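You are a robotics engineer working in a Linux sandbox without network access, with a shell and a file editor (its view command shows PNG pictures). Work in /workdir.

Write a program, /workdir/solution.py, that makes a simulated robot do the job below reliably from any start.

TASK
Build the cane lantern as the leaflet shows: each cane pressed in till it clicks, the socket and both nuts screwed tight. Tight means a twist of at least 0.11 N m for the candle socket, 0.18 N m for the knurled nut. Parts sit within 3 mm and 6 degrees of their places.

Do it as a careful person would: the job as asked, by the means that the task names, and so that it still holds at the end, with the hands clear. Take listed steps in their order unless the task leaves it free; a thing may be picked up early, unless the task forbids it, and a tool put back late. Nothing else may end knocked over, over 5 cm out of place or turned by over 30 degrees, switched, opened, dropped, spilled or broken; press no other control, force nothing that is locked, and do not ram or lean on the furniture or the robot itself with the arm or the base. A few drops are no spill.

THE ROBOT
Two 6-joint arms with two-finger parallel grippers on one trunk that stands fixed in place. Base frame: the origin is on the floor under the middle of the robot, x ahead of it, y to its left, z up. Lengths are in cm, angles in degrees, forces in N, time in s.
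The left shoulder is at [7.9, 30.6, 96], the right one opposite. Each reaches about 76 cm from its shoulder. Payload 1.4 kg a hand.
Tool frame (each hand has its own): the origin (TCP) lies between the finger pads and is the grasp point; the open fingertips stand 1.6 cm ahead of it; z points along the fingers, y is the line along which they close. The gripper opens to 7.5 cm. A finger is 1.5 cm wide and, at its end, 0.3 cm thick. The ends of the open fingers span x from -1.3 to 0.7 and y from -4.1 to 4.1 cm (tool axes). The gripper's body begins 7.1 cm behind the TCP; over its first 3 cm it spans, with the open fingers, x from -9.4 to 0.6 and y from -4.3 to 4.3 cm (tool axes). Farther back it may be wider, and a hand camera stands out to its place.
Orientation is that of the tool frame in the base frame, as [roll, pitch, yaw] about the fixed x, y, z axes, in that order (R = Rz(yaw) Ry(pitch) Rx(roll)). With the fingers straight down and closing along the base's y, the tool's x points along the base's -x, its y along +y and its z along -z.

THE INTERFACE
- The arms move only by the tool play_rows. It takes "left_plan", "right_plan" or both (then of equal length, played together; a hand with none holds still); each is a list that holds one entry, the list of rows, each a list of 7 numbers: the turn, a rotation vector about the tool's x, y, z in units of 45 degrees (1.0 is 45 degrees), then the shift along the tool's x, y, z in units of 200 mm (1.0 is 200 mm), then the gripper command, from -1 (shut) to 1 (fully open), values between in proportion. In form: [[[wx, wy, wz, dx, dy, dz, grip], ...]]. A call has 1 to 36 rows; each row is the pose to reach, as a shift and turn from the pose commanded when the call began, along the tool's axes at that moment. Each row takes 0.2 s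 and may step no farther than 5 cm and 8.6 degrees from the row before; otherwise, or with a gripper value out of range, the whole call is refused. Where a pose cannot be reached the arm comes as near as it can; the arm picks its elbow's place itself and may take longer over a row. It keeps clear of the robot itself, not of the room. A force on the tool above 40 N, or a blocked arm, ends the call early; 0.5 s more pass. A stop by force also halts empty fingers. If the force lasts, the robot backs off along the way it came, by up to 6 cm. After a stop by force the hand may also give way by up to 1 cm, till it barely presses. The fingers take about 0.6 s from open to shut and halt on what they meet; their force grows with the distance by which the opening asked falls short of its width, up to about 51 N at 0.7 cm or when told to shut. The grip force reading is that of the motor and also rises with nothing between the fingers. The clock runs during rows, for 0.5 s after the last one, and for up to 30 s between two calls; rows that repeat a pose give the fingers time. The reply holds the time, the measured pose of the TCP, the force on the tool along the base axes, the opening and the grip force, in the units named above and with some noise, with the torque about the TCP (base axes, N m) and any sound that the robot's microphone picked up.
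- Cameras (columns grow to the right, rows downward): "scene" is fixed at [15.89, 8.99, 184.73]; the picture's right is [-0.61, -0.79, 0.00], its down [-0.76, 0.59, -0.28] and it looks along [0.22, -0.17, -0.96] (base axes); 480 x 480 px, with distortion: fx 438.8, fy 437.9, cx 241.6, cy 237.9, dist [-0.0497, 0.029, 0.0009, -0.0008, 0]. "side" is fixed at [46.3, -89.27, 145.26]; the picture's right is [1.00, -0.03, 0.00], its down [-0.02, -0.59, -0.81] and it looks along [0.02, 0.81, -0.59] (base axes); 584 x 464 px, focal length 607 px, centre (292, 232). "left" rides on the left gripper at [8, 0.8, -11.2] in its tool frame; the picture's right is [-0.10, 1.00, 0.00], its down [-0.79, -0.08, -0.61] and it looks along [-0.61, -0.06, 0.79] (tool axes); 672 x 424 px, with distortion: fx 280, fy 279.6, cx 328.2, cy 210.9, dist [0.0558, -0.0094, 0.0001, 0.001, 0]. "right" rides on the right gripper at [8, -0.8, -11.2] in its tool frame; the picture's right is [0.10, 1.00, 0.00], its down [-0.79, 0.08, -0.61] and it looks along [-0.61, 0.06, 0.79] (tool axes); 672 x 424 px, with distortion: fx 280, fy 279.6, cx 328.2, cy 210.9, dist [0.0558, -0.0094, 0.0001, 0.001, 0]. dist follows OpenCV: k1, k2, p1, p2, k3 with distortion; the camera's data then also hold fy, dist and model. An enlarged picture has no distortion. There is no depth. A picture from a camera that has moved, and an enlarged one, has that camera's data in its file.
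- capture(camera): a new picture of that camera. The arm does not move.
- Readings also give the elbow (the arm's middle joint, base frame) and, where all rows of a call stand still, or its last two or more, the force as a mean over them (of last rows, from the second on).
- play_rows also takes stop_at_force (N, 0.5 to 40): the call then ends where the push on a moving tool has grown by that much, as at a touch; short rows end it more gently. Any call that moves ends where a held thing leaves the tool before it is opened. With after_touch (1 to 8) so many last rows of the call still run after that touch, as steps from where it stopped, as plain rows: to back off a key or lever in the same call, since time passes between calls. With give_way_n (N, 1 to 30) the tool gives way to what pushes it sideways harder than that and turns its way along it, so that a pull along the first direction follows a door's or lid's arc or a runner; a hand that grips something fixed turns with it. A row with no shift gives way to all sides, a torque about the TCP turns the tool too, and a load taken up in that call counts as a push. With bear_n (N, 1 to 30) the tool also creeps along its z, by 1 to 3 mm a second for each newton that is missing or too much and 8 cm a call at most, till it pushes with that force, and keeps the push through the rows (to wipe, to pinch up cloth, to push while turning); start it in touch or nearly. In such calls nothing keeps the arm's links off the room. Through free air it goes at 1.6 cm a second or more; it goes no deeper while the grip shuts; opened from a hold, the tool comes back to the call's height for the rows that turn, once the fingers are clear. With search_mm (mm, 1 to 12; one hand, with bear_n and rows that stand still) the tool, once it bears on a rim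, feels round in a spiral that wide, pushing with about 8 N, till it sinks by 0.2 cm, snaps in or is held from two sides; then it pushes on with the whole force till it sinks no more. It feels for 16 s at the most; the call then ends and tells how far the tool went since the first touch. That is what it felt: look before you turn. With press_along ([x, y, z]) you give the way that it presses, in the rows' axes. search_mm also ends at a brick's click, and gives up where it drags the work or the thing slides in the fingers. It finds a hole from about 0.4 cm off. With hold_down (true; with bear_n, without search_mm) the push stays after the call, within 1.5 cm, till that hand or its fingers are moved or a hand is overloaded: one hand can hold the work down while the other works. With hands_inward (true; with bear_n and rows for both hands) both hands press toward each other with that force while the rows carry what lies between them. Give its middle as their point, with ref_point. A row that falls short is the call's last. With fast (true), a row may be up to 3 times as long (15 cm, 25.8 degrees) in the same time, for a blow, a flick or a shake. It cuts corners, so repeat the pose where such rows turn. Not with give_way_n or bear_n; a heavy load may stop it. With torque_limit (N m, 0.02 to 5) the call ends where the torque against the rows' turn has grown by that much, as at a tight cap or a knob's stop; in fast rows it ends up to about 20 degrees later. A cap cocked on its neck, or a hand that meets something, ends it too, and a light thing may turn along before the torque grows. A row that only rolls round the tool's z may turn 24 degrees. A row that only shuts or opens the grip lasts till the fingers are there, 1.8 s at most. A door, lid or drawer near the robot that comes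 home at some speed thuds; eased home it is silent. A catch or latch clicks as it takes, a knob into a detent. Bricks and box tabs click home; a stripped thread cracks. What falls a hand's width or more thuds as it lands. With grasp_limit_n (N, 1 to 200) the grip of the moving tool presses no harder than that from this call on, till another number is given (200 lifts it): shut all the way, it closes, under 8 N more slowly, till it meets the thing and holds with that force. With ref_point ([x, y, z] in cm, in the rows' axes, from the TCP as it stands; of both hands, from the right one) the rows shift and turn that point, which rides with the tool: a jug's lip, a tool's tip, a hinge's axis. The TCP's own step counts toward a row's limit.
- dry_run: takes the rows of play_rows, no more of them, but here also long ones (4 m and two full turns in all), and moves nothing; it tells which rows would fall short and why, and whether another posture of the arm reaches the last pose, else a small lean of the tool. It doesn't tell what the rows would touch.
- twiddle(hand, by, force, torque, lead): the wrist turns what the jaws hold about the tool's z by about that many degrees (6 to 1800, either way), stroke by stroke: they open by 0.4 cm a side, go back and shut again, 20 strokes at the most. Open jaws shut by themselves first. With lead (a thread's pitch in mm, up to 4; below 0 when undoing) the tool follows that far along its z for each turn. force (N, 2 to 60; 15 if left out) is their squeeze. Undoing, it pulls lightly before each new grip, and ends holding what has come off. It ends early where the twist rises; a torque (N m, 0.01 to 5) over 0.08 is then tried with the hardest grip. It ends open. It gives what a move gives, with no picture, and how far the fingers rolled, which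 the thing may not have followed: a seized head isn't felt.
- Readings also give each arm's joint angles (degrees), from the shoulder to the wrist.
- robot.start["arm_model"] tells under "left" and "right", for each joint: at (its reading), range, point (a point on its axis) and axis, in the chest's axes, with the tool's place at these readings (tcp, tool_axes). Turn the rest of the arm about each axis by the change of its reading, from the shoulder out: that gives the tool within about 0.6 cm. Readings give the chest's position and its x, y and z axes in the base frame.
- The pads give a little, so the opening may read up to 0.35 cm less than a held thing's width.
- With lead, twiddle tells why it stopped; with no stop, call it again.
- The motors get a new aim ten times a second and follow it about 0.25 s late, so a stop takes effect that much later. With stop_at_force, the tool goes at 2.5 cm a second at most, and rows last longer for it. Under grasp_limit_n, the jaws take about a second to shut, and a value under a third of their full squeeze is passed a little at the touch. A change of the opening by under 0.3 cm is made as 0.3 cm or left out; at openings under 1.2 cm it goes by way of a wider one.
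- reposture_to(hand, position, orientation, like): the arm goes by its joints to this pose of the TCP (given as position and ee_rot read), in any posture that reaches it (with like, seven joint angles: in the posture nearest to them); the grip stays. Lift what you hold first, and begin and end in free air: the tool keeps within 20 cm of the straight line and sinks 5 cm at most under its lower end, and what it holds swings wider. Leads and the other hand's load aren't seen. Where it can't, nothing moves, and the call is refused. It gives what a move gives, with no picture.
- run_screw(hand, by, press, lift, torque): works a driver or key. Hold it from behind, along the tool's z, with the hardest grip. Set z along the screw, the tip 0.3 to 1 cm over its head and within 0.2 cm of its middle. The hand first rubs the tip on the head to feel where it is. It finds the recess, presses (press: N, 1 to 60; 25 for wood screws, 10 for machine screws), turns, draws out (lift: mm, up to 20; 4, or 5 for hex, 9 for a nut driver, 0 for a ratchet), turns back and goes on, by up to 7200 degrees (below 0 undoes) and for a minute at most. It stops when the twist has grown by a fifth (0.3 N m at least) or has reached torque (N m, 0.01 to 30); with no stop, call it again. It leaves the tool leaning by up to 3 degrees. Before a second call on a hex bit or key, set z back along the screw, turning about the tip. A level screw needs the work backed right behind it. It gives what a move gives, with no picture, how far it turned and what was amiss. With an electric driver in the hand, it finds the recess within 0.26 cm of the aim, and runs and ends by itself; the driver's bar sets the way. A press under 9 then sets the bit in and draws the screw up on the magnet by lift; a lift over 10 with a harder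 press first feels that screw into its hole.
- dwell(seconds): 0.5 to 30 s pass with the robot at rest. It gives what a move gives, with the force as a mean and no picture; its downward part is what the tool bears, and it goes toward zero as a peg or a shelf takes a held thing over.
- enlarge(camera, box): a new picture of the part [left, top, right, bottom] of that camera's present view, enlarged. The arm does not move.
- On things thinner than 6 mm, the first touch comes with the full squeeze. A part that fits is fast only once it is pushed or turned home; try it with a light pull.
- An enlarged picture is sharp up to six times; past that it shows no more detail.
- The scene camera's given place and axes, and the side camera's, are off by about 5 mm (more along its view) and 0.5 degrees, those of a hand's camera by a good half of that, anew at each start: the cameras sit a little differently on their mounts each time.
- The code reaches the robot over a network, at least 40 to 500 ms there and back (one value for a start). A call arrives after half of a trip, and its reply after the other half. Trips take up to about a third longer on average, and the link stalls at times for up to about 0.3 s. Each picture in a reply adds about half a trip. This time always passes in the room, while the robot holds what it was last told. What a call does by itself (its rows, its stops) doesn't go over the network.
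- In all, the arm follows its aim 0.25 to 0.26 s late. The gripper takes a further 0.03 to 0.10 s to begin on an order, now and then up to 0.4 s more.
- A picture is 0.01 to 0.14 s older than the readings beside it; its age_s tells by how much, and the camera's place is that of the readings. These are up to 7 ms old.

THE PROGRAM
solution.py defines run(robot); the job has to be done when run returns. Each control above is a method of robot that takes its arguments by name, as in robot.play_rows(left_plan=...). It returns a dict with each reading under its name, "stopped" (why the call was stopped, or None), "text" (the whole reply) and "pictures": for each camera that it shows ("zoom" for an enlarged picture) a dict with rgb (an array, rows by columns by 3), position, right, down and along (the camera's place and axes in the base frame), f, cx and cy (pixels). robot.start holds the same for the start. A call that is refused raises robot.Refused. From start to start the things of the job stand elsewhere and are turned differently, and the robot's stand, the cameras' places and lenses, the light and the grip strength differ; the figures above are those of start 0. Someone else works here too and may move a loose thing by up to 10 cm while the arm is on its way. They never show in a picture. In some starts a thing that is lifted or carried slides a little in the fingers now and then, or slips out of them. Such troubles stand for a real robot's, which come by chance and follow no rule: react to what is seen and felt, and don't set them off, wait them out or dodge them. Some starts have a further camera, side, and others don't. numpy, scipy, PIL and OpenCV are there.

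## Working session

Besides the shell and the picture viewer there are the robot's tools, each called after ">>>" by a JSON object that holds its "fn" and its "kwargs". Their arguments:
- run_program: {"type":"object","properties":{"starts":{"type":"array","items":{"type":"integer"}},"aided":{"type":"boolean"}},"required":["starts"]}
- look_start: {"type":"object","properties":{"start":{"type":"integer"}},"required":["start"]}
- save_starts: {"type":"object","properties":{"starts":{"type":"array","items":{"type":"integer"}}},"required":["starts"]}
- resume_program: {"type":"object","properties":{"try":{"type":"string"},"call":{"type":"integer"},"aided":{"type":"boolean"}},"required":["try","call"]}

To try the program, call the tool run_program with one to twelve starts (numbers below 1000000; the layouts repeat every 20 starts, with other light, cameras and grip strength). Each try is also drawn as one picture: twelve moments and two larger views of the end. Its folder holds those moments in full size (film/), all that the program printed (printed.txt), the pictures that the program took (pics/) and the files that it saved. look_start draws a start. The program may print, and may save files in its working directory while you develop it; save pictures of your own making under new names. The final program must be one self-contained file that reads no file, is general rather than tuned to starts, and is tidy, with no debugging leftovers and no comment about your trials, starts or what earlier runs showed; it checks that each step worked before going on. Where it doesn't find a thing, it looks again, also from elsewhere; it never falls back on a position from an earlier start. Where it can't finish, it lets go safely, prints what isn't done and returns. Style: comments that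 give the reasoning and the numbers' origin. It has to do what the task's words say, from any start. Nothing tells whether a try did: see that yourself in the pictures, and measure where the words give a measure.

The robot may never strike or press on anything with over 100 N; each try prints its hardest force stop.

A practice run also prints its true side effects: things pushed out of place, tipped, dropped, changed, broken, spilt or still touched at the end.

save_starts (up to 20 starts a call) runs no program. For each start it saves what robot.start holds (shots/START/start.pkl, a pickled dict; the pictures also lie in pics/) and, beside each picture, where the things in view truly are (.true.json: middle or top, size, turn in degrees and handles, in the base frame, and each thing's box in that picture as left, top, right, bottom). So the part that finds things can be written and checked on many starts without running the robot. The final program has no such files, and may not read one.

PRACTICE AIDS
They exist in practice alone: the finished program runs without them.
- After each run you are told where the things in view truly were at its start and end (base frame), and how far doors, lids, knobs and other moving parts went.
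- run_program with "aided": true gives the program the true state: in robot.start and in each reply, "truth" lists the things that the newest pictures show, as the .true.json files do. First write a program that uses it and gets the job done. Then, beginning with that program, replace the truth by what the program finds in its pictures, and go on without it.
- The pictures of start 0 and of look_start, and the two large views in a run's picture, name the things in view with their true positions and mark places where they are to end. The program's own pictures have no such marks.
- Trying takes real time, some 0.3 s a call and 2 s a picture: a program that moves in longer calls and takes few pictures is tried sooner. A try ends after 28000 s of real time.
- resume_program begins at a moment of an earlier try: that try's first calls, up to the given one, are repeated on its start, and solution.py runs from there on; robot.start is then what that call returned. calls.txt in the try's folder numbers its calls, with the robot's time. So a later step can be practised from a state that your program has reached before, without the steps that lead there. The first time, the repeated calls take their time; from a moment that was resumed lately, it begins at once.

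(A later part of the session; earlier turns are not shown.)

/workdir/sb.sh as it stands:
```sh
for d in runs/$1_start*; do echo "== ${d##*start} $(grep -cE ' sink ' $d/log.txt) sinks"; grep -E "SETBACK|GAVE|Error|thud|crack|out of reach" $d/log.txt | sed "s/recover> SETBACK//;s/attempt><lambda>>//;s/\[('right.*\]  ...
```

```bash
cd /workdir; for s in 61 74; do echo == $s; grep -E "===|INJ|SETBACK|seek|stand_|lay_out|GAVE|found|carry|approach>" runs/038_start$s/log.txt | sed "s/recover> SETBACK//;s/attempt><lambda>>//;s/\[('right.*\] //" | awk '/GLASS|INJ/{p=1} p' | cut -c1-150 | grep -v carry | head -60; done
```

```text
== 61
[108 236s] INJECTED drop glass [ 55.04 -34.11  85.37] None
[110 243s]  Setback('a move was cut short') attempt>set_down>travel>_move>move>_run_rows>
[124 253s]   found {'glass': (66.2, -23.0)}
[129 267s]   found {'fallen-glass': (66.9, -22.9)}
[131 273s]   seek glass -> fallen-glass
[131 273s] stand_up> glass
[131 273s] approach> right fallen-glass [ 64.41 -24.82  77.45] heading 31 lean 45
[153 314s]   stand_up glass [ 46.07 -17.16  73.99] yaw 105.8 tilt 0.0
[155 318s] === GLASS None
[155 318s] === CANE 0 ('cane', 2, 0.45)
[155 318s] approach> right cane 6 [ 39.35 -28.7   82.77] heading 60 lean 10
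[165 336s]   stand_off shift [-3.   -3.    8.48] low 12.0
[167 342s] INJECTED drop cane 6 [ 40.9  -13.88  86.99] None
[169 344s]  Setback('a move was cut short') attempt>fit_cane>lower_into>travel>_move>move>_run_rows>
[182 354s]   found {}
[182 354s]   found {'fallen-cane 6': (42.4, -13.2)}
[184 365s]   seek cane 6 -> fallen-cane 6
[184 365s] stand_up> cane 6
[184 365s] approach> left fallen-cane 6 [41.91 -9.53 75.85] heading -83 lean 45
[188 381s]  Lost('the fallen-cane 6 is not where it was') attempt>recover>stand_up>take>approach>spot>best_fit>
[198 388s]   found {}
[198 388s]   found {'fallen-cane 6': (42.4, -13.2)}
[200 398s]   seek cane 6 -> fallen-cane 6
[200 398s] stand_up> cane 6
[200 398s] approach> left fallen-cane 6 [41.91 -9.59 75.85] heading -83 lean 45
[224 448s]   stand_up cane 6 [32.03 12.22 73.99] yaw 44.6 tilt 0.0
[226 455s] approach> left cane 6 [31.98 12.14 82.17] heading -38 lean 10
[236 474s]   stand_off shift [ 0.    9.   -0.52] low 3.0
[258 507s] === CANE 1 ('cane', 1, 0.05)
[258 507s] approach> right cane 5 [ 43.02 -28.93  82.69] heading 61 lean 0
[270 534s] INJECTED drop cane 5 [ 42.8  -28.96  77.78] None
[272 536s]  Setback('a move was cut short') attempt>fit_cane>draw>lift>_move>move>_run_rows>
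[285 547s]   found {}
[285 547s]   found {}
[285 547s]   seek cane 5 -> None
[287 558s] approach> right cane 5 [ 43.02 -28.92  82.69] heading 61 lean 0
[297 576s]   stand_off shift [ 3.   -9.   -0.63] low 3.0
[322 619s] === CANE 2 ('cane', 2, 0.6)
[322 619s] approach> right cane 4 [ 46.66 -29.1   82.77] heading 61 lean 10
[332 638s]   stand_off shift [ 3.   -6.   -0.48] low 3.0
[334 643s] INJECTED drop cane 4 [ 47.34 -10.45  83.8 ] None
[336 646s]  Setback('a move was cut short') attempt>fit_cane>lower_into>travel>_move>move>_run_rows>
[350 656s]   found {}
[351 656s]   found {}
[351 656s]   seek cane 4 -> None
[353 669s] approach> right cane 4 [ 46.54 -29.3   82.8 ] heading 60 lean 20
[362 684s]  Lost('the cane 4 is not where it was') attempt>fit_cane>draw>close_on>
[375 693s]   found {}
[376 693s]   found {}
[376 693s]   seek cane 4 -> None
[378 706s] approach> right cane 4 [44.13 -4.7  82.8 ] heading 52 lean 20
[387 721s]  Lost('the cane 4 is not where it was') attempt>fit_cane>draw>close_on>
[401 730s]   found {}
[402 730s]   found {}
[402 730s]   seek cane 4 -> None
[404 743s] approach> right cane 4 [ 46.48 -29.23  82.8 ] heading 60 lean 20
[413 758s]  Lost('the cane 4 is not where it was') attempt>fit_cane>draw>close_on>
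[426 767s]   found {}
[427 767s]   found {}
[427 767s]   seek cane 4 -> None
== 74
[109 219s] INJECTED drop glass [ 63.36 -22.7   79.18] None
[111 225s]  Setback('a move was cut short') attempt>set_down>travel>_move>move>_run_rows>
[125 235s]   found {'glass': (70.7, -14.7)}
[128 245s]   found {'fallen-glass': (70.8, -14.7)}
[132 257s]   seek glass -> glass
[134 264s] === GLASS None
[134 264s] === CANE 0 ('cane', 2, 0.45)
[134 264s] approach> right cane 13 [ 45.19 -37.91  82.68] heading -67 lean 0
[144 282s]   stand_off shift [  3.   -12.    -0.52] low 3.0
[146 287s] INJECTED drop cane 13 [ 53.27 -21.38  79.19] None
[148 289s]  Setback('a move was cut short') attempt>fit_cane>lower_into>travel>_move>move>_run_rows>
[162 298s]   found {'cane 13': (50.2, -28.7)}
[165 308s]   found {'fallen-cane 13': (52.4, -25.8)}
[167 316s]   seek cane 13 -> fallen-cane 13
[167 316s] stand_up> cane 13
[167 316s] approach> right fallen-cane 13 [ 51.58 -28.53  75.84] heading 64 lean 45
[191 357s]   stand_up cane 13 [ 42.01 -29.23  73.98] yaw -101.7 tilt 0.0
[193 365s] approach> right cane 13 [ 41.89 -29.52  82.08] heading 3 lean 0
[203 383s]   stand_off shift [  3.   -12.    -0.52] low 3.0
[229 427s]  Setback('a cane did not click') attempt>fit_cane>
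[243 450s] approach> right cane 13 [ 42.01 -29.65  82.08] heading 3 lean 0
[253 469s]   stand_off shift [  3.   -12.    -0.54] low 3.0
[279 512s]  Setback('a cane did not click') attempt>fit_cane>
[293 536s] approach> right cane 13 [ 42.07 -29.59  82.08] heading 3 lean 0
[303 554s]   stand_off shift [  3.   -12.    -0.46] low 3.0
[328 596s]  Setback('a cane did not click') attempt>fit_cane>
[342 620s] approach> right cane 13 [ 42.03 -29.57  82.16] heading 3 lean 10
[352 637s]   stand_off shift [-9.   12.   -0.46] low 3.0
[378 680s]  Setback('a cane did not click') attempt>fit_cane>
[392 703s] approach> right cane 13 [ 42.17 -29.52  82.08] heading 3 lean 0
[402 721s]   stand_off shift [  3.   -12.    -0.51] low 3.0
[426 763s]  Setback('a cane did not click') attempt>fit_cane>
[440 786s] approach> right cane 13 [ 42.3  -29.44  82.08] heading 3 lean 0
[450 804s]   stand_off shift [  3.   -12.    -0.44] low 3.0
[474 845s] GAVE UP a cane did not click
```

```bash
cd /workdir; L=runs/038_start74/log.txt; n=$(grep -n "^\[229 " $L|head -1|cut -d: -f1); sed -n "$((n-22)),$((n))p" $L|cut -c1-150; ls runs/038_start74/f01[6-9]* runs/038_start74/f020* | tr '\n' ' '; grep -E "look_in_hand|after cane|spot fallen" runs/038_start61/log.txt $L | cut -c1-220 | head -20
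```

```text
[210 397s]   spot foot [44.76 -9.12 73.96] yaw 45.5 tilt 0.3 TRUE [44.2, -10.1] z[74.0, 84.0] yaw 44.0 tilt 0
[211 399s]   steer z 76.82 miss [ 0.03 -0.1   0.01  0.17 -0.11  0.07]
[212 400s]   steer z 76.52 miss [ 0.02  0.08  0.    0.08 -0.12  0.17]
[213 400s]    fit f0213_90.jpg r7.8 sup 0.87 n 497 step [0.11 0.09 0.05 0.16 0.22 0.03]
[213 400s]   spot foot [44.77 -8.98 74.03] yaw 45.5 tilt 0.3 TRUE [44.2, -10.1] z[74.0, 84.0] yaw 44.0 tilt 0
[214 402s]   steer z 76.15 miss [ 0.08 -0.    0.08 -0.07  0.02  0.17]
[215 402s]   steer z 76.15 miss [ 0.1  -0.04 -0.09 -0.06  0.02 -0.13]
[216 404s]   steer z 76.15 miss [-0.09 -0.06 -0.28 -0.07  0.21 -0.23]
[217 405s]   steer z 76.15 miss [-0.03 -0.04 -0.16 -0.07  0.22 -0.23]
[218 406s]   steer z 75.84 miss [-0.03 -0.   -0.08  0.05 -0.07  0.17]
[219 407s]   steer z 75.54 miss [ 0.05  0.02  0.22  0.17 -0.15  0.08]
[220 408s]   steer z 75.23 miss [ 0.08  0.02  0.28  0.18 -0.25  0.07]
[221 409s]   steer z 74.92 miss [ 0.05  0.05  0.33  0.19 -0.35  0.17]
[222 411s]   press 3 z 75.15 miss [ 0.   -0.13 -0.54 -0.16 -0.01  0.06] F [-1.4, -1.3, -0.1]
[222 411s]   sink cane 13 0.01
[222 411s]   lower_into height 0.01
[223 413s]   press 9 z 74.60 miss [-0.07 -0.17 -0.17 -0.52 -0.17 -0.06] F [0.7, -0.5, 9.1]
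[224 415s]   press 13 z 74.60 miss [-0.05 -0.27 -0.2  -0.64 -0.08 -0.07] F [-1.1, -0.5, 12.7]
[225 416s]   press 16 z 74.60 miss [-0.09 -0.28 -0.23 -0.64 -0.09  0.03] F [-0.3, 1.0, 15.7]
[226 418s]   press 19 z 74.60 miss [-0.12 -0.31 -0.23 -0.74 -0.11  0.03] F [0.4, -0.3, 20.2]
[227 420s]   press 23 z 74.60 miss [-0.13 -0.37 -0.27 -0.86  0.08  0.02] F [-2.1, -0.3, 21.7]
[228 422s]   press 28 z 74.60 miss [-0.39 -0.48 -0.53 -1.12  0.42  0.01] F [-1.4, -0.7, 26.7]
[229 427s]   steer z 74.60 miss [ 0.    0.03  0.   -0.13 -0.2   0.06]
runs/038_start74/f0164_75.jpg runs/038_start74/f0164_76.jpg runs/038_start74/f0164_77.jpg runs/038_start74/f0167_78.jpg runs/038_start74/f0167_79.jpg runs/038_start74/f0167_80.jpg runs/038_start74/f0170_81.jpg runs/038_start74/f0183_82.jpg runs/038_start74/f0183_83.jpg runs/038_start74/f0193_84.jpg runs/038_start74/f0196_85.jpg runs/038_start74/f0206_86.jpg runs/038_start74/f0206_87.jpg runs/038_start74/f0207_88.jpg runs/038_start61/log.txt:[86 183s]   look_in_hand foot sup 0.98 [38.87 -1.24 75.56] yaw -135.6 tilt 0.8 pinch [0.12 0.02 1.36] mid 0.00 TRUE [39.3, -1.7] z[75.0, 85.4] yaw 44.0 tilt 1
runs/038_start61/log.txt:[131 273s]   spot fallen-glass [ 66.04 -23.84  73.27] yaw 31.0 tilt 0.1 TRUE [66.6, -23.9] z[73.2, 80.4] yaw -60.0 tilt 90
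runs/038_start61/log.txt:[134 280s]   spot fallen-glass [ 65.95 -23.74  72.93] yaw 30.3 tilt 0.2 TRUE [66.6, -23.9] z[73.2, 80.4] yaw -60.0 tilt 90
runs/038_start61/log.txt:[145 303s]   look_in_hand glass sup 0.93 [ 46.08 -16.93  75.88] yaw 105.6 tilt 0.8 pinch [0.07 0.03 0.53] mid 0.02 TRUE [46.4, -17.5] z[75.6, 83.4] yaw -17.0 tilt 178
runs/038_start61/log.txt:[184 365s]   spot fallen-cane 6 [ 42.28 -12.42  73.9 ] yaw 97.3 tilt 0.0 
runs/038_start61/log.txt:[200 398s]   spot fallen-cane 6 [ 42.28 -12.47  73.92] yaw 97.3 tilt 0.0 
runs/038_start61/log.txt:[204 414s]   spot fallen-cane 6 [ 42.33 -12.66  74.03] yaw 97.6 tilt 0.0 
runs/038_start61/log.txt:[218 439s]   look_in_hand cane 6 sup 1.00 [31.99 12.32 75.87] yaw 44.1 tilt 0.6 pinch [0.26 0.07 1.11] mid 0.03 
runs/038_start61/log.txt:[238 477s]   look_in_hand cane 6 sup 1.00 [44.91 10.28 76.89] yaw 44.9 tilt 0.4 pinch [0.05 0.03 1.52] mid 0.03 
runs/038_start61/log.txt:[258 507s]   after cane 6  
runs/038_start61/log.txt:[300 585s]   look_in_hand cane 5 sup 1.00 [ 48.29 -10.76  76.85] yaw -104.7 tilt 0.1 pinch [-0.05  0.01  1.5 ] mid 0.01 
runs/038_start61/log.txt:[322 619s]   after cane 5  
runs/038_start61/log.txt:[390 724s]   after cane 4 TRUE [45.6, -2.3] z[74.6, 82.8] yaw 165.0 tilt 0 TRUE [39.5, -1.5] z[74.0, 84.0] yaw 44.0 tilt 0
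runs/038_start61/log.txt:[441 798s]   after cane 4 TRUE [45.6, -2.3] z[74.6, 82.8] yaw 165.0 tilt 0 TRUE [39.5, -1.5] z[74.0, 84.0] yaw 44.0 tilt 0
runs/038_start61/log.txt:[492 872s]   after cane 4 TRUE [45.6, -2.3] z[74.6, 82.8] yaw 165.0 tilt 0 TRUE [39.5, -1.5] z[74.0, 84.0] yaw 44.0 tilt 0
runs/038_start74/log.txt:[85 168s]   look_in_hand foot sup 0.96 [44.64 -9.19 75.38] yaw 45.1 tilt 0.9 pinch [0.3  0.03 1.63] mid 0.00 TRUE [44.0, -10.2] z[75.2, 85.4] yaw 43.0 tilt 1
runs/038_start74/log.txt:[167 316s]   spot fallen-cane 13 [ 52.88 -25.92  73.78] yaw 63.6 tilt 0.0 TRUE [52.0, -26.9] z[73.9, 75.0] yaw -29.0 tilt 90
runs/038_start74/log.txt:[170 325s]   spot fallen-cane 13 [ 53.17 -25.68  73.74] yaw 62.7 tilt 0.1 TRUE [52.0, -26.9] z[73.9, 75.0] yaw -29.0 tilt 90
runs/038_start74/log.txt:[183 347s]   look_in_hand cane 13 sup 1.00 [ 41.94 -29.48  75.95] yaw -101.6 tilt 0.1 pinch [0.62 0.04 1.33] mid 0.02 TRUE [40.6, -30.5] z[75.9, 84.1] yaw -118.0 tilt 180
runs/038_start74/log.txt:[206 390s]   look_in_hand cane 13 sup 1.00 [ 53.81 -19.08  77.26] yaw 172.3 tilt 0.8 pinch [-0.08  0.03  1.46] mid 0.02 TRUE [52.9, -20.5] z[77.4, 85.7] yaw 156.0 tilt 178
```

```bash
cd /workdir; ls; wc src/*; cat src/a_*.py src/b_*.py
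```

```text
bot.py
cam.py
dev_hooks.py
dev_tiles.py
ed.py
exp1.py
exp2.py
exp3.py
exp4.py
exp5.py
fit0.py
fit1.py
kin.py
lib.py
meas.py
mk.sh
mont.py
pics
runs
sb.sh
shots
solution.py
src
start0
t1.py
t10.py
t11.py
t12.py
t13.py
t14.py
t15.py
t16.py
t17.py
t18.py
t19.py
t2.py
t20.py
t21.py
t22.py
t23.py
t24.py
t25.py
t26.py
t27.py
t28.py
t29.py
t3.py
t30.py
t31.py
t32.py
t33.py
t34.py
t35.py
t36.py
t37.py
t38.py
t39.py
t4.py
t40.py
t41.py
t42.py
t43.py
t44.py
t5.py
t6.py
t7.py
t8.py
t9.py
tmp
x1.py
x10.py
x11.py
x12.py
x13.py
x14.py
x15.py
x2.py
x3.py
x4.py
x5.py
x6.py
x7.py
x8.py
x9.py
   111    403   3016 src/a_geom.py
   128   1057   7073 src/b_parts.py
    81    443   3399 src/c_view.py
   155   1240   9074 src/d_fit.py
   285   1945  15079 src/e_arm.py
   177   1167   9927 src/f_survey.py
   367   2530  20989 src/g_bench.py
   333   2272  18274 src/h_hands.py
   391   2201  20585 src/i_build.py
  2028  13258 107416 total
"""Build the cane lantern: socket, candle, glass, twelve canes, ring and two nuts.

Lengths are in cm and angles in degrees unless a name says otherwise.  Poses are 4x4 matrices in the base
frame.  The scene camera finds the parts to about a centimetre.  Everything finer is seen by the hand that does
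the work, by fitting a part's outline to an enlarged picture shortly before it is taken or put down.
"""
from collections import namedtuple
from contextlib import contextmanager, suppress
from functools import lru_cache, partial
from itertools import product

import cv2
import numpy as np
from scipy.ndimage import gaussian_filter1d
from scipy.spatial import ConvexHull

UP = np.array([0.0, 0.0, 1.0])


class Setback(Exception):
    """A step did not work; whoever catches this looks again and has another go."""


class Lost(Setback):
    """A thing is not where it was last seen, so the whole table has to be looked over."""

    def __init__(self, name):
        super().__init__('the %s is not where it was' % name)
        self.name = name


# ---------------------------------------------------------------- geometry

def rot(vector):
    """The rotation matrix of a rotation vector in degrees."""
    return cv2.Rodrigues(np.radians(np.asarray(vector, float)))[0]


def rotvec(R):
    return np.degrees(cv2.Rodrigues(np.ascontiguousarray(R))[0].ravel())


def squared_up(M):
    """The rotation nearest to a matrix of rounded axes."""
    U, _, V = np.linalg.svd(M)
    return U @ V


def frame(position=(0, 0, 0), R=None):
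    T = np.eye(4)
    T[:3, 3] = position
    if R is not None:
        T[:3, :3] = R
    return T


def inv(T):
    return frame(-T[:3, :3].T @ T[:3, 3], T[:3, :3].T)


def carried(T, points):
    return np.asarray(points, float) @ T[:3, :3].T + T[:3, 3]


def nudged(T, step):
    """T shifted by step[:3] and turned about its own origin by step[3:], both along the base axes."""
    return frame(T[:3, 3] + step[:3], rot(step[3:6]) @ T[:3, :3])


def gap_to(T, goal):
    """The step that nudges T onto goal."""
    return np.r_[goal[:3, 3] - T[:3, 3], rotvec(goal[:3, :3] @ T[:3, :3].T)]


def raised(T, height):
    return frame(T[:3, 3] + height * UP, T[:3, :3])


def upright(position, yaw=0.0):
    return frame(position, rot(yaw * UP))


def bearing(vector):
    return np.degrees(np.arctan2(vector[1], vector[0]))


def toward(angle):
    a = np.radians(angle)
    return np.stack([np.cos(a), np.sin(a), 0 * a], -1)


def wrapped(angle, period=360.0):
    return (angle + period / 2) % period - period / 2


def tilt_of(T):
    return np.degrees(np.arccos(np.clip(T[2, 2], -1, 1)))


def flat_distance(a, b):
    return np.linalg.norm((np.asarray(a) - b)[..., :2], axis=-1)


def hand_pose(position, heading, lean=0.0):
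    """Fingers down and closing level, leaning forward by lean; the camera looks along heading."""
    return frame(position, rot(heading * UP) @ rot([0, -lean, 0]) @ np.diag([-1.0, 1.0, -1.0]))


def heading_of(T):
    return bearing(T[:3, 1]) - 90


# ---------------------------------------------------------------- the parts

# Pictures are turned into three tones (see tones_of).  A material is the mix of them that steps down by about 1
# from a part to what lies behind it.
WOOD = (1.2, 0.0, 0.0)
BRASS = (0.0, 4.0, 0.0)
WAX = (4.0, 0.0, 0.7)
PANE = (-1.0, 35.0, 0.0)
SHADE = (0.0, 0.0, -1.5)
NOTHING = (0.0, 0.0, 0.0)


class Shape:
    """A part as upright barrels (x, y, radius, bottom, top, material) and holes (x, y, radius, z, material).

    The origin is the middle of its underside.  Screens are barrels that hide edges but are not fitted.  A rack
    also has a wooden block (length, width, height).  A fallen part has its upright shape and that one's pose (laid).
    """

    def __init__(self, barrels=(), holes=(), screens=(), block=None, laid=None):
        self.barrels, self.holes, self.screens = list(barrels), list(holes), list(screens)
        self.block, self.laid = block, laid

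    def __add__(self, other):
        return Shape(self.barrels + other.barrels, self.holes + other.holes, self.screens + other.screens, self.block, self.laid)

    def at(self, offset):
        x, y, z = offset
        shifted = [[(a + x, b + y, r, low + z, high + z, m) for a, b, r, low, high, m in group]
                   for group in (self.barrels, self.screens)]
        return Shape(shifted[0], [(a + x, b + y, r, h + z, m) for a, b, r, h, m in self.holes], shifted[1])

    def as_screen(self):
        return Shape(screens=self.barrels + self.screens)

    def fallen(self):
        """This barrel on its side, with its foot toward +x.  For the room that it takes, it is a row of upright ones."""
        _, _, radius, low, high, material = self.barrels[0]
        half = (low + high) / 2
        row = [(x, 0, radius, 0, 2 * radius, material) for x in np.linspace(radius / 2 - half, half - radius / 2, 9)]
        return Shape(row, laid=(self, frame([half, 0, radius], rot([0, -90, 0]))))

    @property
    def radius(self):
        return max(np.hypot(x, y) + r for x, y, r, *_ in self.barrels)

    @property
    def height(self):
        return max(barrel[4] for barrel in self.barrels)

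    def hull(self, margin, levels=2):
        """Points round the part, with a margin, less than a cane's width apart."""
        return np.vstack([[x, y, z] + (r + margin) * toward(np.linspace(0, 360, max(12, int(8 * r)), endpoint=False))
                          for x, y, r, low, high, _ in self.barrels for z in np.linspace(low, high, levels)])


# Sizes were measured in enlarged pictures.  Foot and ring share 14 stations; the posts stand at 0 and 7.
PLATE_RADIUS, RING_BORE, STATION_RADIUS = 7.8, 4.6, 6.2
FOOT_TOP, STUD_TOP, RING_HEIGHT, POST_SHOULDER, POST_TOP = 1.8, 2.62, 1.4, 7.6, 10.0
CANE_RADIUS, CANE_LENGTH, CANE_SEAT = 0.45, 8.2, 0.6  # a cane ends as high above the table in rack and foot
RACK_TOP, RACK_PITCH, RACK_SIZE = 2.55, 3.8, (23.8, 3.0)
STATION_ANGLES = np.arange(14) * 360 / 14
STATIONS = STATION_RADIUS * toward(STATION_ANGLES)
POSTS = (0, 7)
HOLES = [k for k in range(14) if k not in POSTS]

# The outlines end where the chamfers begin, a little short of the faces.
POST = Shape([(0, 0, 0.64, FOOT_TOP, POST_SHOULDER, BRASS), (0, 0, 0.39, POST_SHOULDER, POST_TOP - 0.05, BRASS)])
POST_ENDS = STATIONS[list(POSTS), None] + np.linspace(9.2, 9.8, 7)[:, None] * UP  # brass, with or without ring and nuts
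PLATE = Shape([(0, 0, 7.78, 0.2, FOOT_TOP - 0.15, WOOD)], screens=[(0, 0, 0.4, FOOT_TOP, STUD_TOP, BRASS)])
BARE_FOOT = PLATE + POST.at(STATIONS[0]) + POST.at(STATIONS[7])
FOOT_HOLE = Shape(holes=[(0, 0, 0.45, FOOT_TOP - 0.05, SHADE)])
FOOT = sum((FOOT_HOLE.at(STATIONS[k]) for k in HOLES), BARE_FOOT)
RING = Shape([(0, 0, 7.78, 0.1, RING_HEIGHT - 0.1, WOOD)],
             [(x, y, 0.49, RING_HEIGHT - 0.15, SHADE) for x, y, _ in STATIONS])
RING_WALL = Shape(screens=[(x, y, 1.65, 0, RING_HEIGHT, WOOD) for x, y, _ in STATION_RADIUS * toward(np.arange(0, 360, 12))])
CANE = Shape([(0, 0, CANE_RADIUS, 0.22, CANE_LENGTH - 0.22, WOOD)])
SOCKET = Shape([(0, 0, 2.39, 0, 0.23, BRASS), (0, 0, 1.38, 0.4, 2.95, BRASS)])
CANDLE = Shape([(0, 0, 1.1, 0, 3.35, WAX)])
GLASS = Shape([(0, 0, 2.78, 0, 7.6, PANE)])
NUT = Shape([(0, 0, 1.27, 0.1, 1.2, BRASS), (0, 0, 0.7, 1.2, 1.65, BRASS)])

RACK_PLACES = np.array([[(k - 2.5) * RACK_PITCH, 0, CANE_SEAT] for k in range(6)])


def rack_with(places):
    """A rack with canes in these of its six places.  For what it hides, its block is a row of screens."""
    block = Shape(screens=[(x, 0, 1.6, 0, RACK_TOP, WOOD) for x in np.linspace(-10.6, 10.6, 15)], block=(*RACK_SIZE, RACK_TOP))
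    empty = Shape(holes=[(0, 0, 0.48, RACK_TOP - CANE_SEAT, SHADE)])
    return sum(((CANE if k in places else empty).at(place) for k, place in enumerate(RACK_PLACES)), block)


FULL_RACK = rack_with(range(6))
FALLEN = 'fallen-'
SHAPES = {'foot': FOOT, 'ring': RING, 'socket': SOCKET, 'candle': CANDLE, 'glass': GLASS, 'nut': NUT, 'cane': CANE,
          FALLEN + 'cane': CANE.fallen(), FALLEN + 'glass': GLASS.fallen()}

# How a part is taken: the height of the fingertips on it, its width there, the opening that clears it, the squeeze
# and its weight (N); where it is pinched, from which headings, and the turn after which it looks the same.
# The foot is carried by a post and the ring by its wall, both with the pads across the lever of their weight.
Grasp = namedtuple('Grasp', 'tip width opening force weight pinch headings period', defaults=[np.zeros(3), (0,), 0])
GRASPS = {'foot': Grasp(5.6, 1.3, 3.2, 200, 4.0, STATIONS[0], (90, 65, 115, -90, -65, -115), 180),
          'ring': Grasp(0.3, 3.2, 4.6, 200, 1.0, STATIONS[0], (90, -90), 360 / 14),
          'socket': Grasp(1.3, 2.8, 4.2, 30, 0.8), 'candle': Grasp(2.2, 2.2, 3.8, 15, 0.1),
          'glass': Grasp(5.4, 5.6, 7.5, 15, 0.8), 'nut': Grasp(0.45, 2.6, 4.0, 30, 0.5),
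          'cane': Grasp(6.5, 0.9, 2.2, 200, 0.0),
          FALLEN + 'cane': Grasp(0.0, 0.9, 2.6, 200, 0.0, np.array([-2.2, 0, 0]), (0,), 180),
          FALLEN + 'glass': Grasp(1.9, 5.6, 7.5, 15, 0.8, np.array([-1.2, 0, 0]), (0,), 180)}

# How a part goes onto the lantern: its seat's height over the table, how far above that it would land on a miss
# (mouth), and how far above it a light push leaves it once it has gone in (rest).  The slanting view of a hand's
# camera puts the seat a little too near, by ahead.  twist is the least that the task calls tight, in N m.
Fitting = namedtuple('Fitting', 'seat mouth rest ahead twist', defaults=[0.1, 0])
FITTINGS = {'socket': Fitting(FOOT_TOP, STUD_TOP - FOOT_TOP, 0.37, 0.17, 0.11),
            'candle': Fitting(FOOT_TOP + 1.45, 1.55, 0.0), 'glass': Fitting(FOOT_TOP, 0.4, 0.0),
            'cane': Fitting(CANE_SEAT, FOOT_TOP - CANE_SEAT, 0.1),
            'ring': Fitting(POST_SHOULDER, POST_TOP - POST_SHOULDER, 0.0, 0.04),
            'nut': Fitting(POST_SHOULDER + RING_HEIGHT, 1.0, 0.75, 0.04, 0.18)}
INTO_RACK = Fitting(CANE_SEAT, RACK_TOP - CANE_SEAT, 0.0)


def kind_of(name):
    return name.split()[0]


def grasp_of(name):
    return GRASPS[kind_of(name)]
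```

```bash
cd /workdir; cat src/c_*.py src/d_*.py
```

```text
# ---------------------------------------------------------------- pictures

class View:
    """A picture with its camera."""

    def __init__(self, picture, pose=None):
        self.rgb = picture.get('rgb')
        self.pose = self.stated_pose(picture) if pose is None else pose
        self.f = np.array([picture['f'], picture.get('fy', picture['f'])], float)
        self.centre = np.array([picture['cx'], picture['cy']], float)
        self.dist = np.array(picture.get('dist', [0] * 5), float)
        self.size = np.array(self.rgb.shape[1::-1])
        self.fingers = []  # corner points of each finger, if the camera rides on a hand
        self._tones = None

    @staticmethod
    def stated_pose(picture):
        axes = np.array([picture['right'], picture['down'], picture['along']], float).T
        return frame(picture['position'], squared_up(axes))

    @property
    def tones(self):
        if self._tones is None:
            self._tones = tones_of(cv2.GaussianBlur(self.rgb.astype(np.float32), (0, 0), 1.0))
        return self._tones

    def project(self, points):
        X = (np.asarray(points, float) - self.pose[:3, 3]) @ self.pose[:3, :3]
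        depth = np.maximum(X[..., 2], 0.5)
        x, y = X[..., 0] / depth, X[..., 1] / depth
        if self.dist.any():
            k1, k2, p1, p2, k3 = self.dist
            r = np.minimum(x * x + y * y, 2.5)  # beyond the picture's corners the polynomial would fold back
            g = 1 + r * (k1 + r * (k2 + r * k3))
            x, y = x * g + 2 * p1 * x * y + p2 * (r + 2 * x * x), y * g + p1 * (r + 2 * y * y) + 2 * p2 * x * y
        return np.stack([x, y], -1) * self.f + self.centre

    def shows(self, pixels, margin=0):
        return np.all((pixels >= margin) & (pixels <= self.size - 1 - margin), axis=-1)

    def covered(self, pixels):
        """Which pixels show a finger."""
        hidden = np.zeros(len(pixels), bool)
        for corners in self.fingers:
            sides = ConvexHull(self.project(corners)).equations
            hidden |= np.all(pixels @ sides[:, :2].T + sides[:, 2] < 0, 1)
        return hidden

    def clear(self, points):
        """Which points lie in the picture and not behind a finger."""
        pixels = self.project(points)
        return self.shows(pixels, 4) & ~self.covered(pixels)

    def pixels_per_cm(self, point):
        return self.f[0] / max((point - self.pose[:3, 3]) @ self.pose[:3, 2], 1.0)

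    def box_round(self, points):
        """The part of the picture that holds these points, or None if they are out of sight."""
        pixels = self.project(points)
        low, high = np.maximum(pixels.min(0), 0), np.minimum(pixels.max(0), self.size)
        return [int(v) for v in np.r_[low, high]] if np.all(high - low > 12) else None


WARM, GREEN, LIGHT = 0, 1, 2


def tones_of(rgb):
    """Log colour ratios, which shade and exposure hardly change, and log brightness.

    Against the blue-grey table WARM is about +1 for wood and brass and +0.2 for the candle.  GREEN is about
    +0.3 for brass, -0.05 for wood and +0.03 for the glass.
    """
    r, g, b = np.log(np.moveaxis(rgb, -1, 0) + 8)
    return np.stack([r - b, g - (r + b) / 2, (r + g) / 2], -1).astype(np.float32)


def sampled(image, pixels):
    pixels = pixels.astype(np.float32)
    return cv2.remap(image, pixels[..., 0], pixels[..., 1], cv2.INTER_LINEAR, borderMode=cv2.BORDER_REPLICATE)


# ---------------------------------------------------------------- fitting a part's outline to a picture

def ray_hits(eye, points, barrel, margin):
    """Where the rays from eye through points enter a barrel: 1 at the point itself, inf for a miss."""
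    x, y, radius, low, high = barrel[:5]
    start, ray = eye[:2] - [x, y], points - eye
    a, b = np.sum(ray[:, :2] ** 2, 1) + 1e-9, ray[:, :2] @ start
    square = b * b - a * (start @ start - (radius + margin) ** 2)
    half = np.sqrt(np.maximum(square, 0)) / a
    levels = (np.array([[low - margin], [high + margin]]) - eye[2]) / (ray[:, 2] + 1e-9)
    enter, leave = np.maximum(-b / a - half, levels.min(0)), np.minimum(-b / a + half, levels.max(0))
    return np.where((square > 0) & (enter < leave), enter, np.inf)


def block_outline(half, eye):
    """The edges of a block, of these half sizes, that lie between a face that eye sees and one that it does not."""
    middle, axes = half[2] * UP, np.eye(3)
    for axis, first, second in product(range(3), (-1, 1), (-1, 1)):
        faces = np.array([first * axes[axis - 1], second * axes[axis - 2]])
        facing = faces @ (eye - middle) > np.abs(faces) @ half
        if facing[0] != facing[1]:
            points = middle + faces.sum(0) * half + np.arange(0.2 - half[axis], half[axis], 0.25)[:, None] * axes[axis]
            yield points, 0 * points + axes[axis], 0 * points + faces.sum(0)


def outline(shape, eye):
    """Points on the edges that are seen from eye, with their tangents, outward directions and materials."""
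    def circle(x, y, radius, z):
        out = toward(np.linspace(0, 360, int(np.clip(30 * radius, 20, 120)), endpoint=False))
        return [x, y, z] + radius * out, np.cross(UP, out), out

    if shape.laid:
        part, pose = shape.laid
        points, along, out, materials = outline(part, carried(inv(pose), eye))
        return carried(pose, points), along @ pose[:3, :3].T, out @ pose[:3, :3].T, materials
    edges = []
    for index, (x, y, radius, low, high, material) in enumerate(shape.barrels):
        for z, side in ((high, -1), (low, 1)):  # from above, the far half of the top and the near half of the base
            points, along, out = circle(x, y, radius, z)
            seen = side * np.sum((eye - points) * out, 1) > 0
            edges.append((points[seen], along[seen], out[seen], material, index))
        distance = flat_distance(eye, [x, y, 0])
        heights = np.arange(low + 0.1, high, 0.2)[:, None]
        for side in (-1, 1) if distance > radius else ():
            out = toward(bearing(eye - [x, y, 0]) + side * np.degrees(np.arccos(radius / distance)))
            points = [x, y, 0] + radius * out + heights * UP
            edges.append((points, 0 * points + UP, 0 * points + out, material, index))
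    edges += [(*circle(*hole[:4]), hole[4], -1) for hole in shape.holes]
    if shape.block:
        edges += [(*edge, WOOD, -1) for edge in block_outline(np.array(shape.block) / 2, eye)]

    points, along, out = (np.vstack([edge[k] for edge in edges]) for k in range(3))
    materials = np.vstack([np.tile(edge[3], (len(edge[0]), 1)) for edge in edges])
    owner = np.concatenate([np.full(len(edge[0]), edge[4]) for edge in edges])
    seen = np.ones(len(points), bool)
    for index, barrel in enumerate(shape.barrels + shape.screens):
        in_front = ray_hits(eye, points, barrel, 0.1) < 0.96
        alike = (owner >= 0) & np.all(materials == barrel[5], 1) & (ray_hits(eye, points, barrel, 0.05) < np.inf)
        seen &= (owner == index) | ~(in_front | alike)
    return points[seen], along[seen], out[seen], materials[seen]


class Fit:
    """The pose at which a shape matches a picture, starting from a guess that may be reach cm off.

    spread holds how far the pose may be expected to differ from the guess: three shifts and three turns, along
    and about the axes of the frame `about` (the part's own if none is given).  support is the share of the
    outline in sight that has an edge on it.
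    """

    def __init__(self, view, shape, guess, spread, reach, about=None):
        self.view, self.shape, self.guess, self.spread = view, shape, guess, np.array(spread, float)
        self.about = guess if about is None else about
        self.step = np.zeros(6)
        self.scale = view.pixels_per_cm(carried(guess, shape.height / 2 * UP))
        self.support, self.count = 0.0, 0
        if not self.trace():
            return
        span = min(reach, 0.25 + reach / 5)
        if reach > span:
            self.adjust(self.normals @ self.best_shift(reach), np.ones(self.count), reach)
        for span in (span, span, max(span / 2, 0.15), 0.15, 0.1):
            if not self.trace():
                return
            self.adjust(*self.find_edges(span), span / 4)
        if self.trace():
            offsets, weights = self.find_edges(0.2)
            self.on_edge = (weights > 0.5) & (np.abs(offsets) < 0.8 + 0.05 * self.scale)
            self.support = self.on_edge.mean()

    def pose_at(self, step):
        return self.about @ frame(step[:3], rot(step[3:])) @ inv(self.about) @ self.guess

    @property
    def pose(self):
        return self.pose_at(self.step)

    def trace(self):
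        """Project the outline at the present pose; False if too little of it is in sight."""
        view, pose = self.view, self.pose
        points, along, out, materials = outline(self.shape, carried(inv(pose), view.pose[:3, 3]))
        pixels, ahead, outside = (view.project(carried(pose, points + 0.01 * d)) for d in (0, along, out))
        normals = (ahead - pixels)[:, ::-1] * [1, -1]
        normals /= np.linalg.norm(normals, axis=1)[:, None] + 1e-12
        normals *= np.sign(np.sum(normals * (outside - pixels), 1))[:, None]
        seen = view.clear(carried(pose, points))
        self.points, self.pixels, self.normals, self.materials = points[seen], pixels[seen], normals[seen], materials[seen]
        self.count = seen.sum()
        return self.count >= 12

    def best_shift(self, reach):
        """The shift in the picture that puts most of the outline on edges, tried in a shrunken copy."""
        shrink = min(1.0, (3 + 8 / reach) / self.scale)
        small = cv2.GaussianBlur(cv2.resize(self.view.tones, None, fx=shrink, fy=shrink, interpolation=cv2.INTER_AREA), (0, 0), 1)
        steps = np.arange(-int(reach * self.scale * shrink), int(reach * self.scale * shrink) + 1)
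        shifts = np.stack(np.meshgrid(steps, steps), -1).reshape(-1, 2)
        places = (self.pixels[:, None] + 0.5) * shrink - 0.5 + shifts
        drop = sampled(small, places - self.normals[:, None]) - sampled(small, places + self.normals[:, None])
        score = np.clip(np.einsum('nsc,nc->ns', drop, self.materials), -0.1, 0.5).mean(0)
        return shifts[np.argmax(score * (1 - 0.1 * np.sum(shifts ** 2, 1) / steps[-1] ** 2))] / shrink

    def find_edges(self, span):
        """How many pixels outward of each outline point the clearest edge lies, and a weight for it."""
        blur = max(1.0, 0.025 * self.scale, 0.1 * span * self.scale)
        pitch = blur / 3
        rim = 8  # samples at either end that only feed the smoothing
        half = int(span * self.scale / pitch) + 1
        offsets = np.arange(-half - rim, half + rim + 1) * pitch
        line = self.pixels[:, None] + self.normals[:, None] * offsets[:, None]
        beside = self.normals[:, None, ::-1] * [1, -1] * blur
        tones = np.mean([sampled(self.view.tones, line + k * beside) for k in (-1.5, 0, 1.5)], 0)
        profile = np.einsum('nsc,nc->ns', tones, self.materials)
        drop = -gaussian_filter1d(profile, 3, order=1)[:, rim:-rim] * 3 * np.hypot(1, 1.4 / blur) * np.sqrt(2 * np.pi)
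        offsets = offsets[rim:-rim]
        peak = np.argmax((drop * (1 - 0.5 * (offsets / offsets[-1]) ** 2))[:, 1:-1], 1) + 1
        before, top, after = (drop[np.arange(len(peak)), peak + k] for k in (-1, 0, 1))
        between = np.clip((before - after) / np.minimum(2 * (before - 2 * top + after), -1e-9), -1, 1)
        return offsets[peak] + between * pitch, np.clip(top / 0.3, 0, 1) ** 2

    def adjust(self, offsets, weights, tolerance):
        """Move the pose so that the outline goes out by offsets, heeding misses beyond tolerance (cm) less."""
        def misses(step):
            moved = self.view.project(carried(self.pose_at(step), self.points)) - self.pixels
            return (np.sum(moved * self.normals, 1) - offsets) / self.scale

        # Neighbouring points err alike, so the whole outline counts as 20 measurements of 0.03 cm each.
        worth = weights * 20 / self.count / max(0.03, tolerance / 2) ** 2
        for _ in range(4):
            miss = misses(self.step)
            slopes = np.stack([misses(self.step + 0.01 * unit) - miss for unit in np.eye(6)], 1) / 0.01
            weighted = slopes.T * worth / (1 + (miss / tolerance) ** 2)
            self.step = self.step - np.linalg.solve(weighted @ slopes + np.diag(self.spread ** -2),
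                                                    weighted @ miss + self.step / self.spread ** 2)
```

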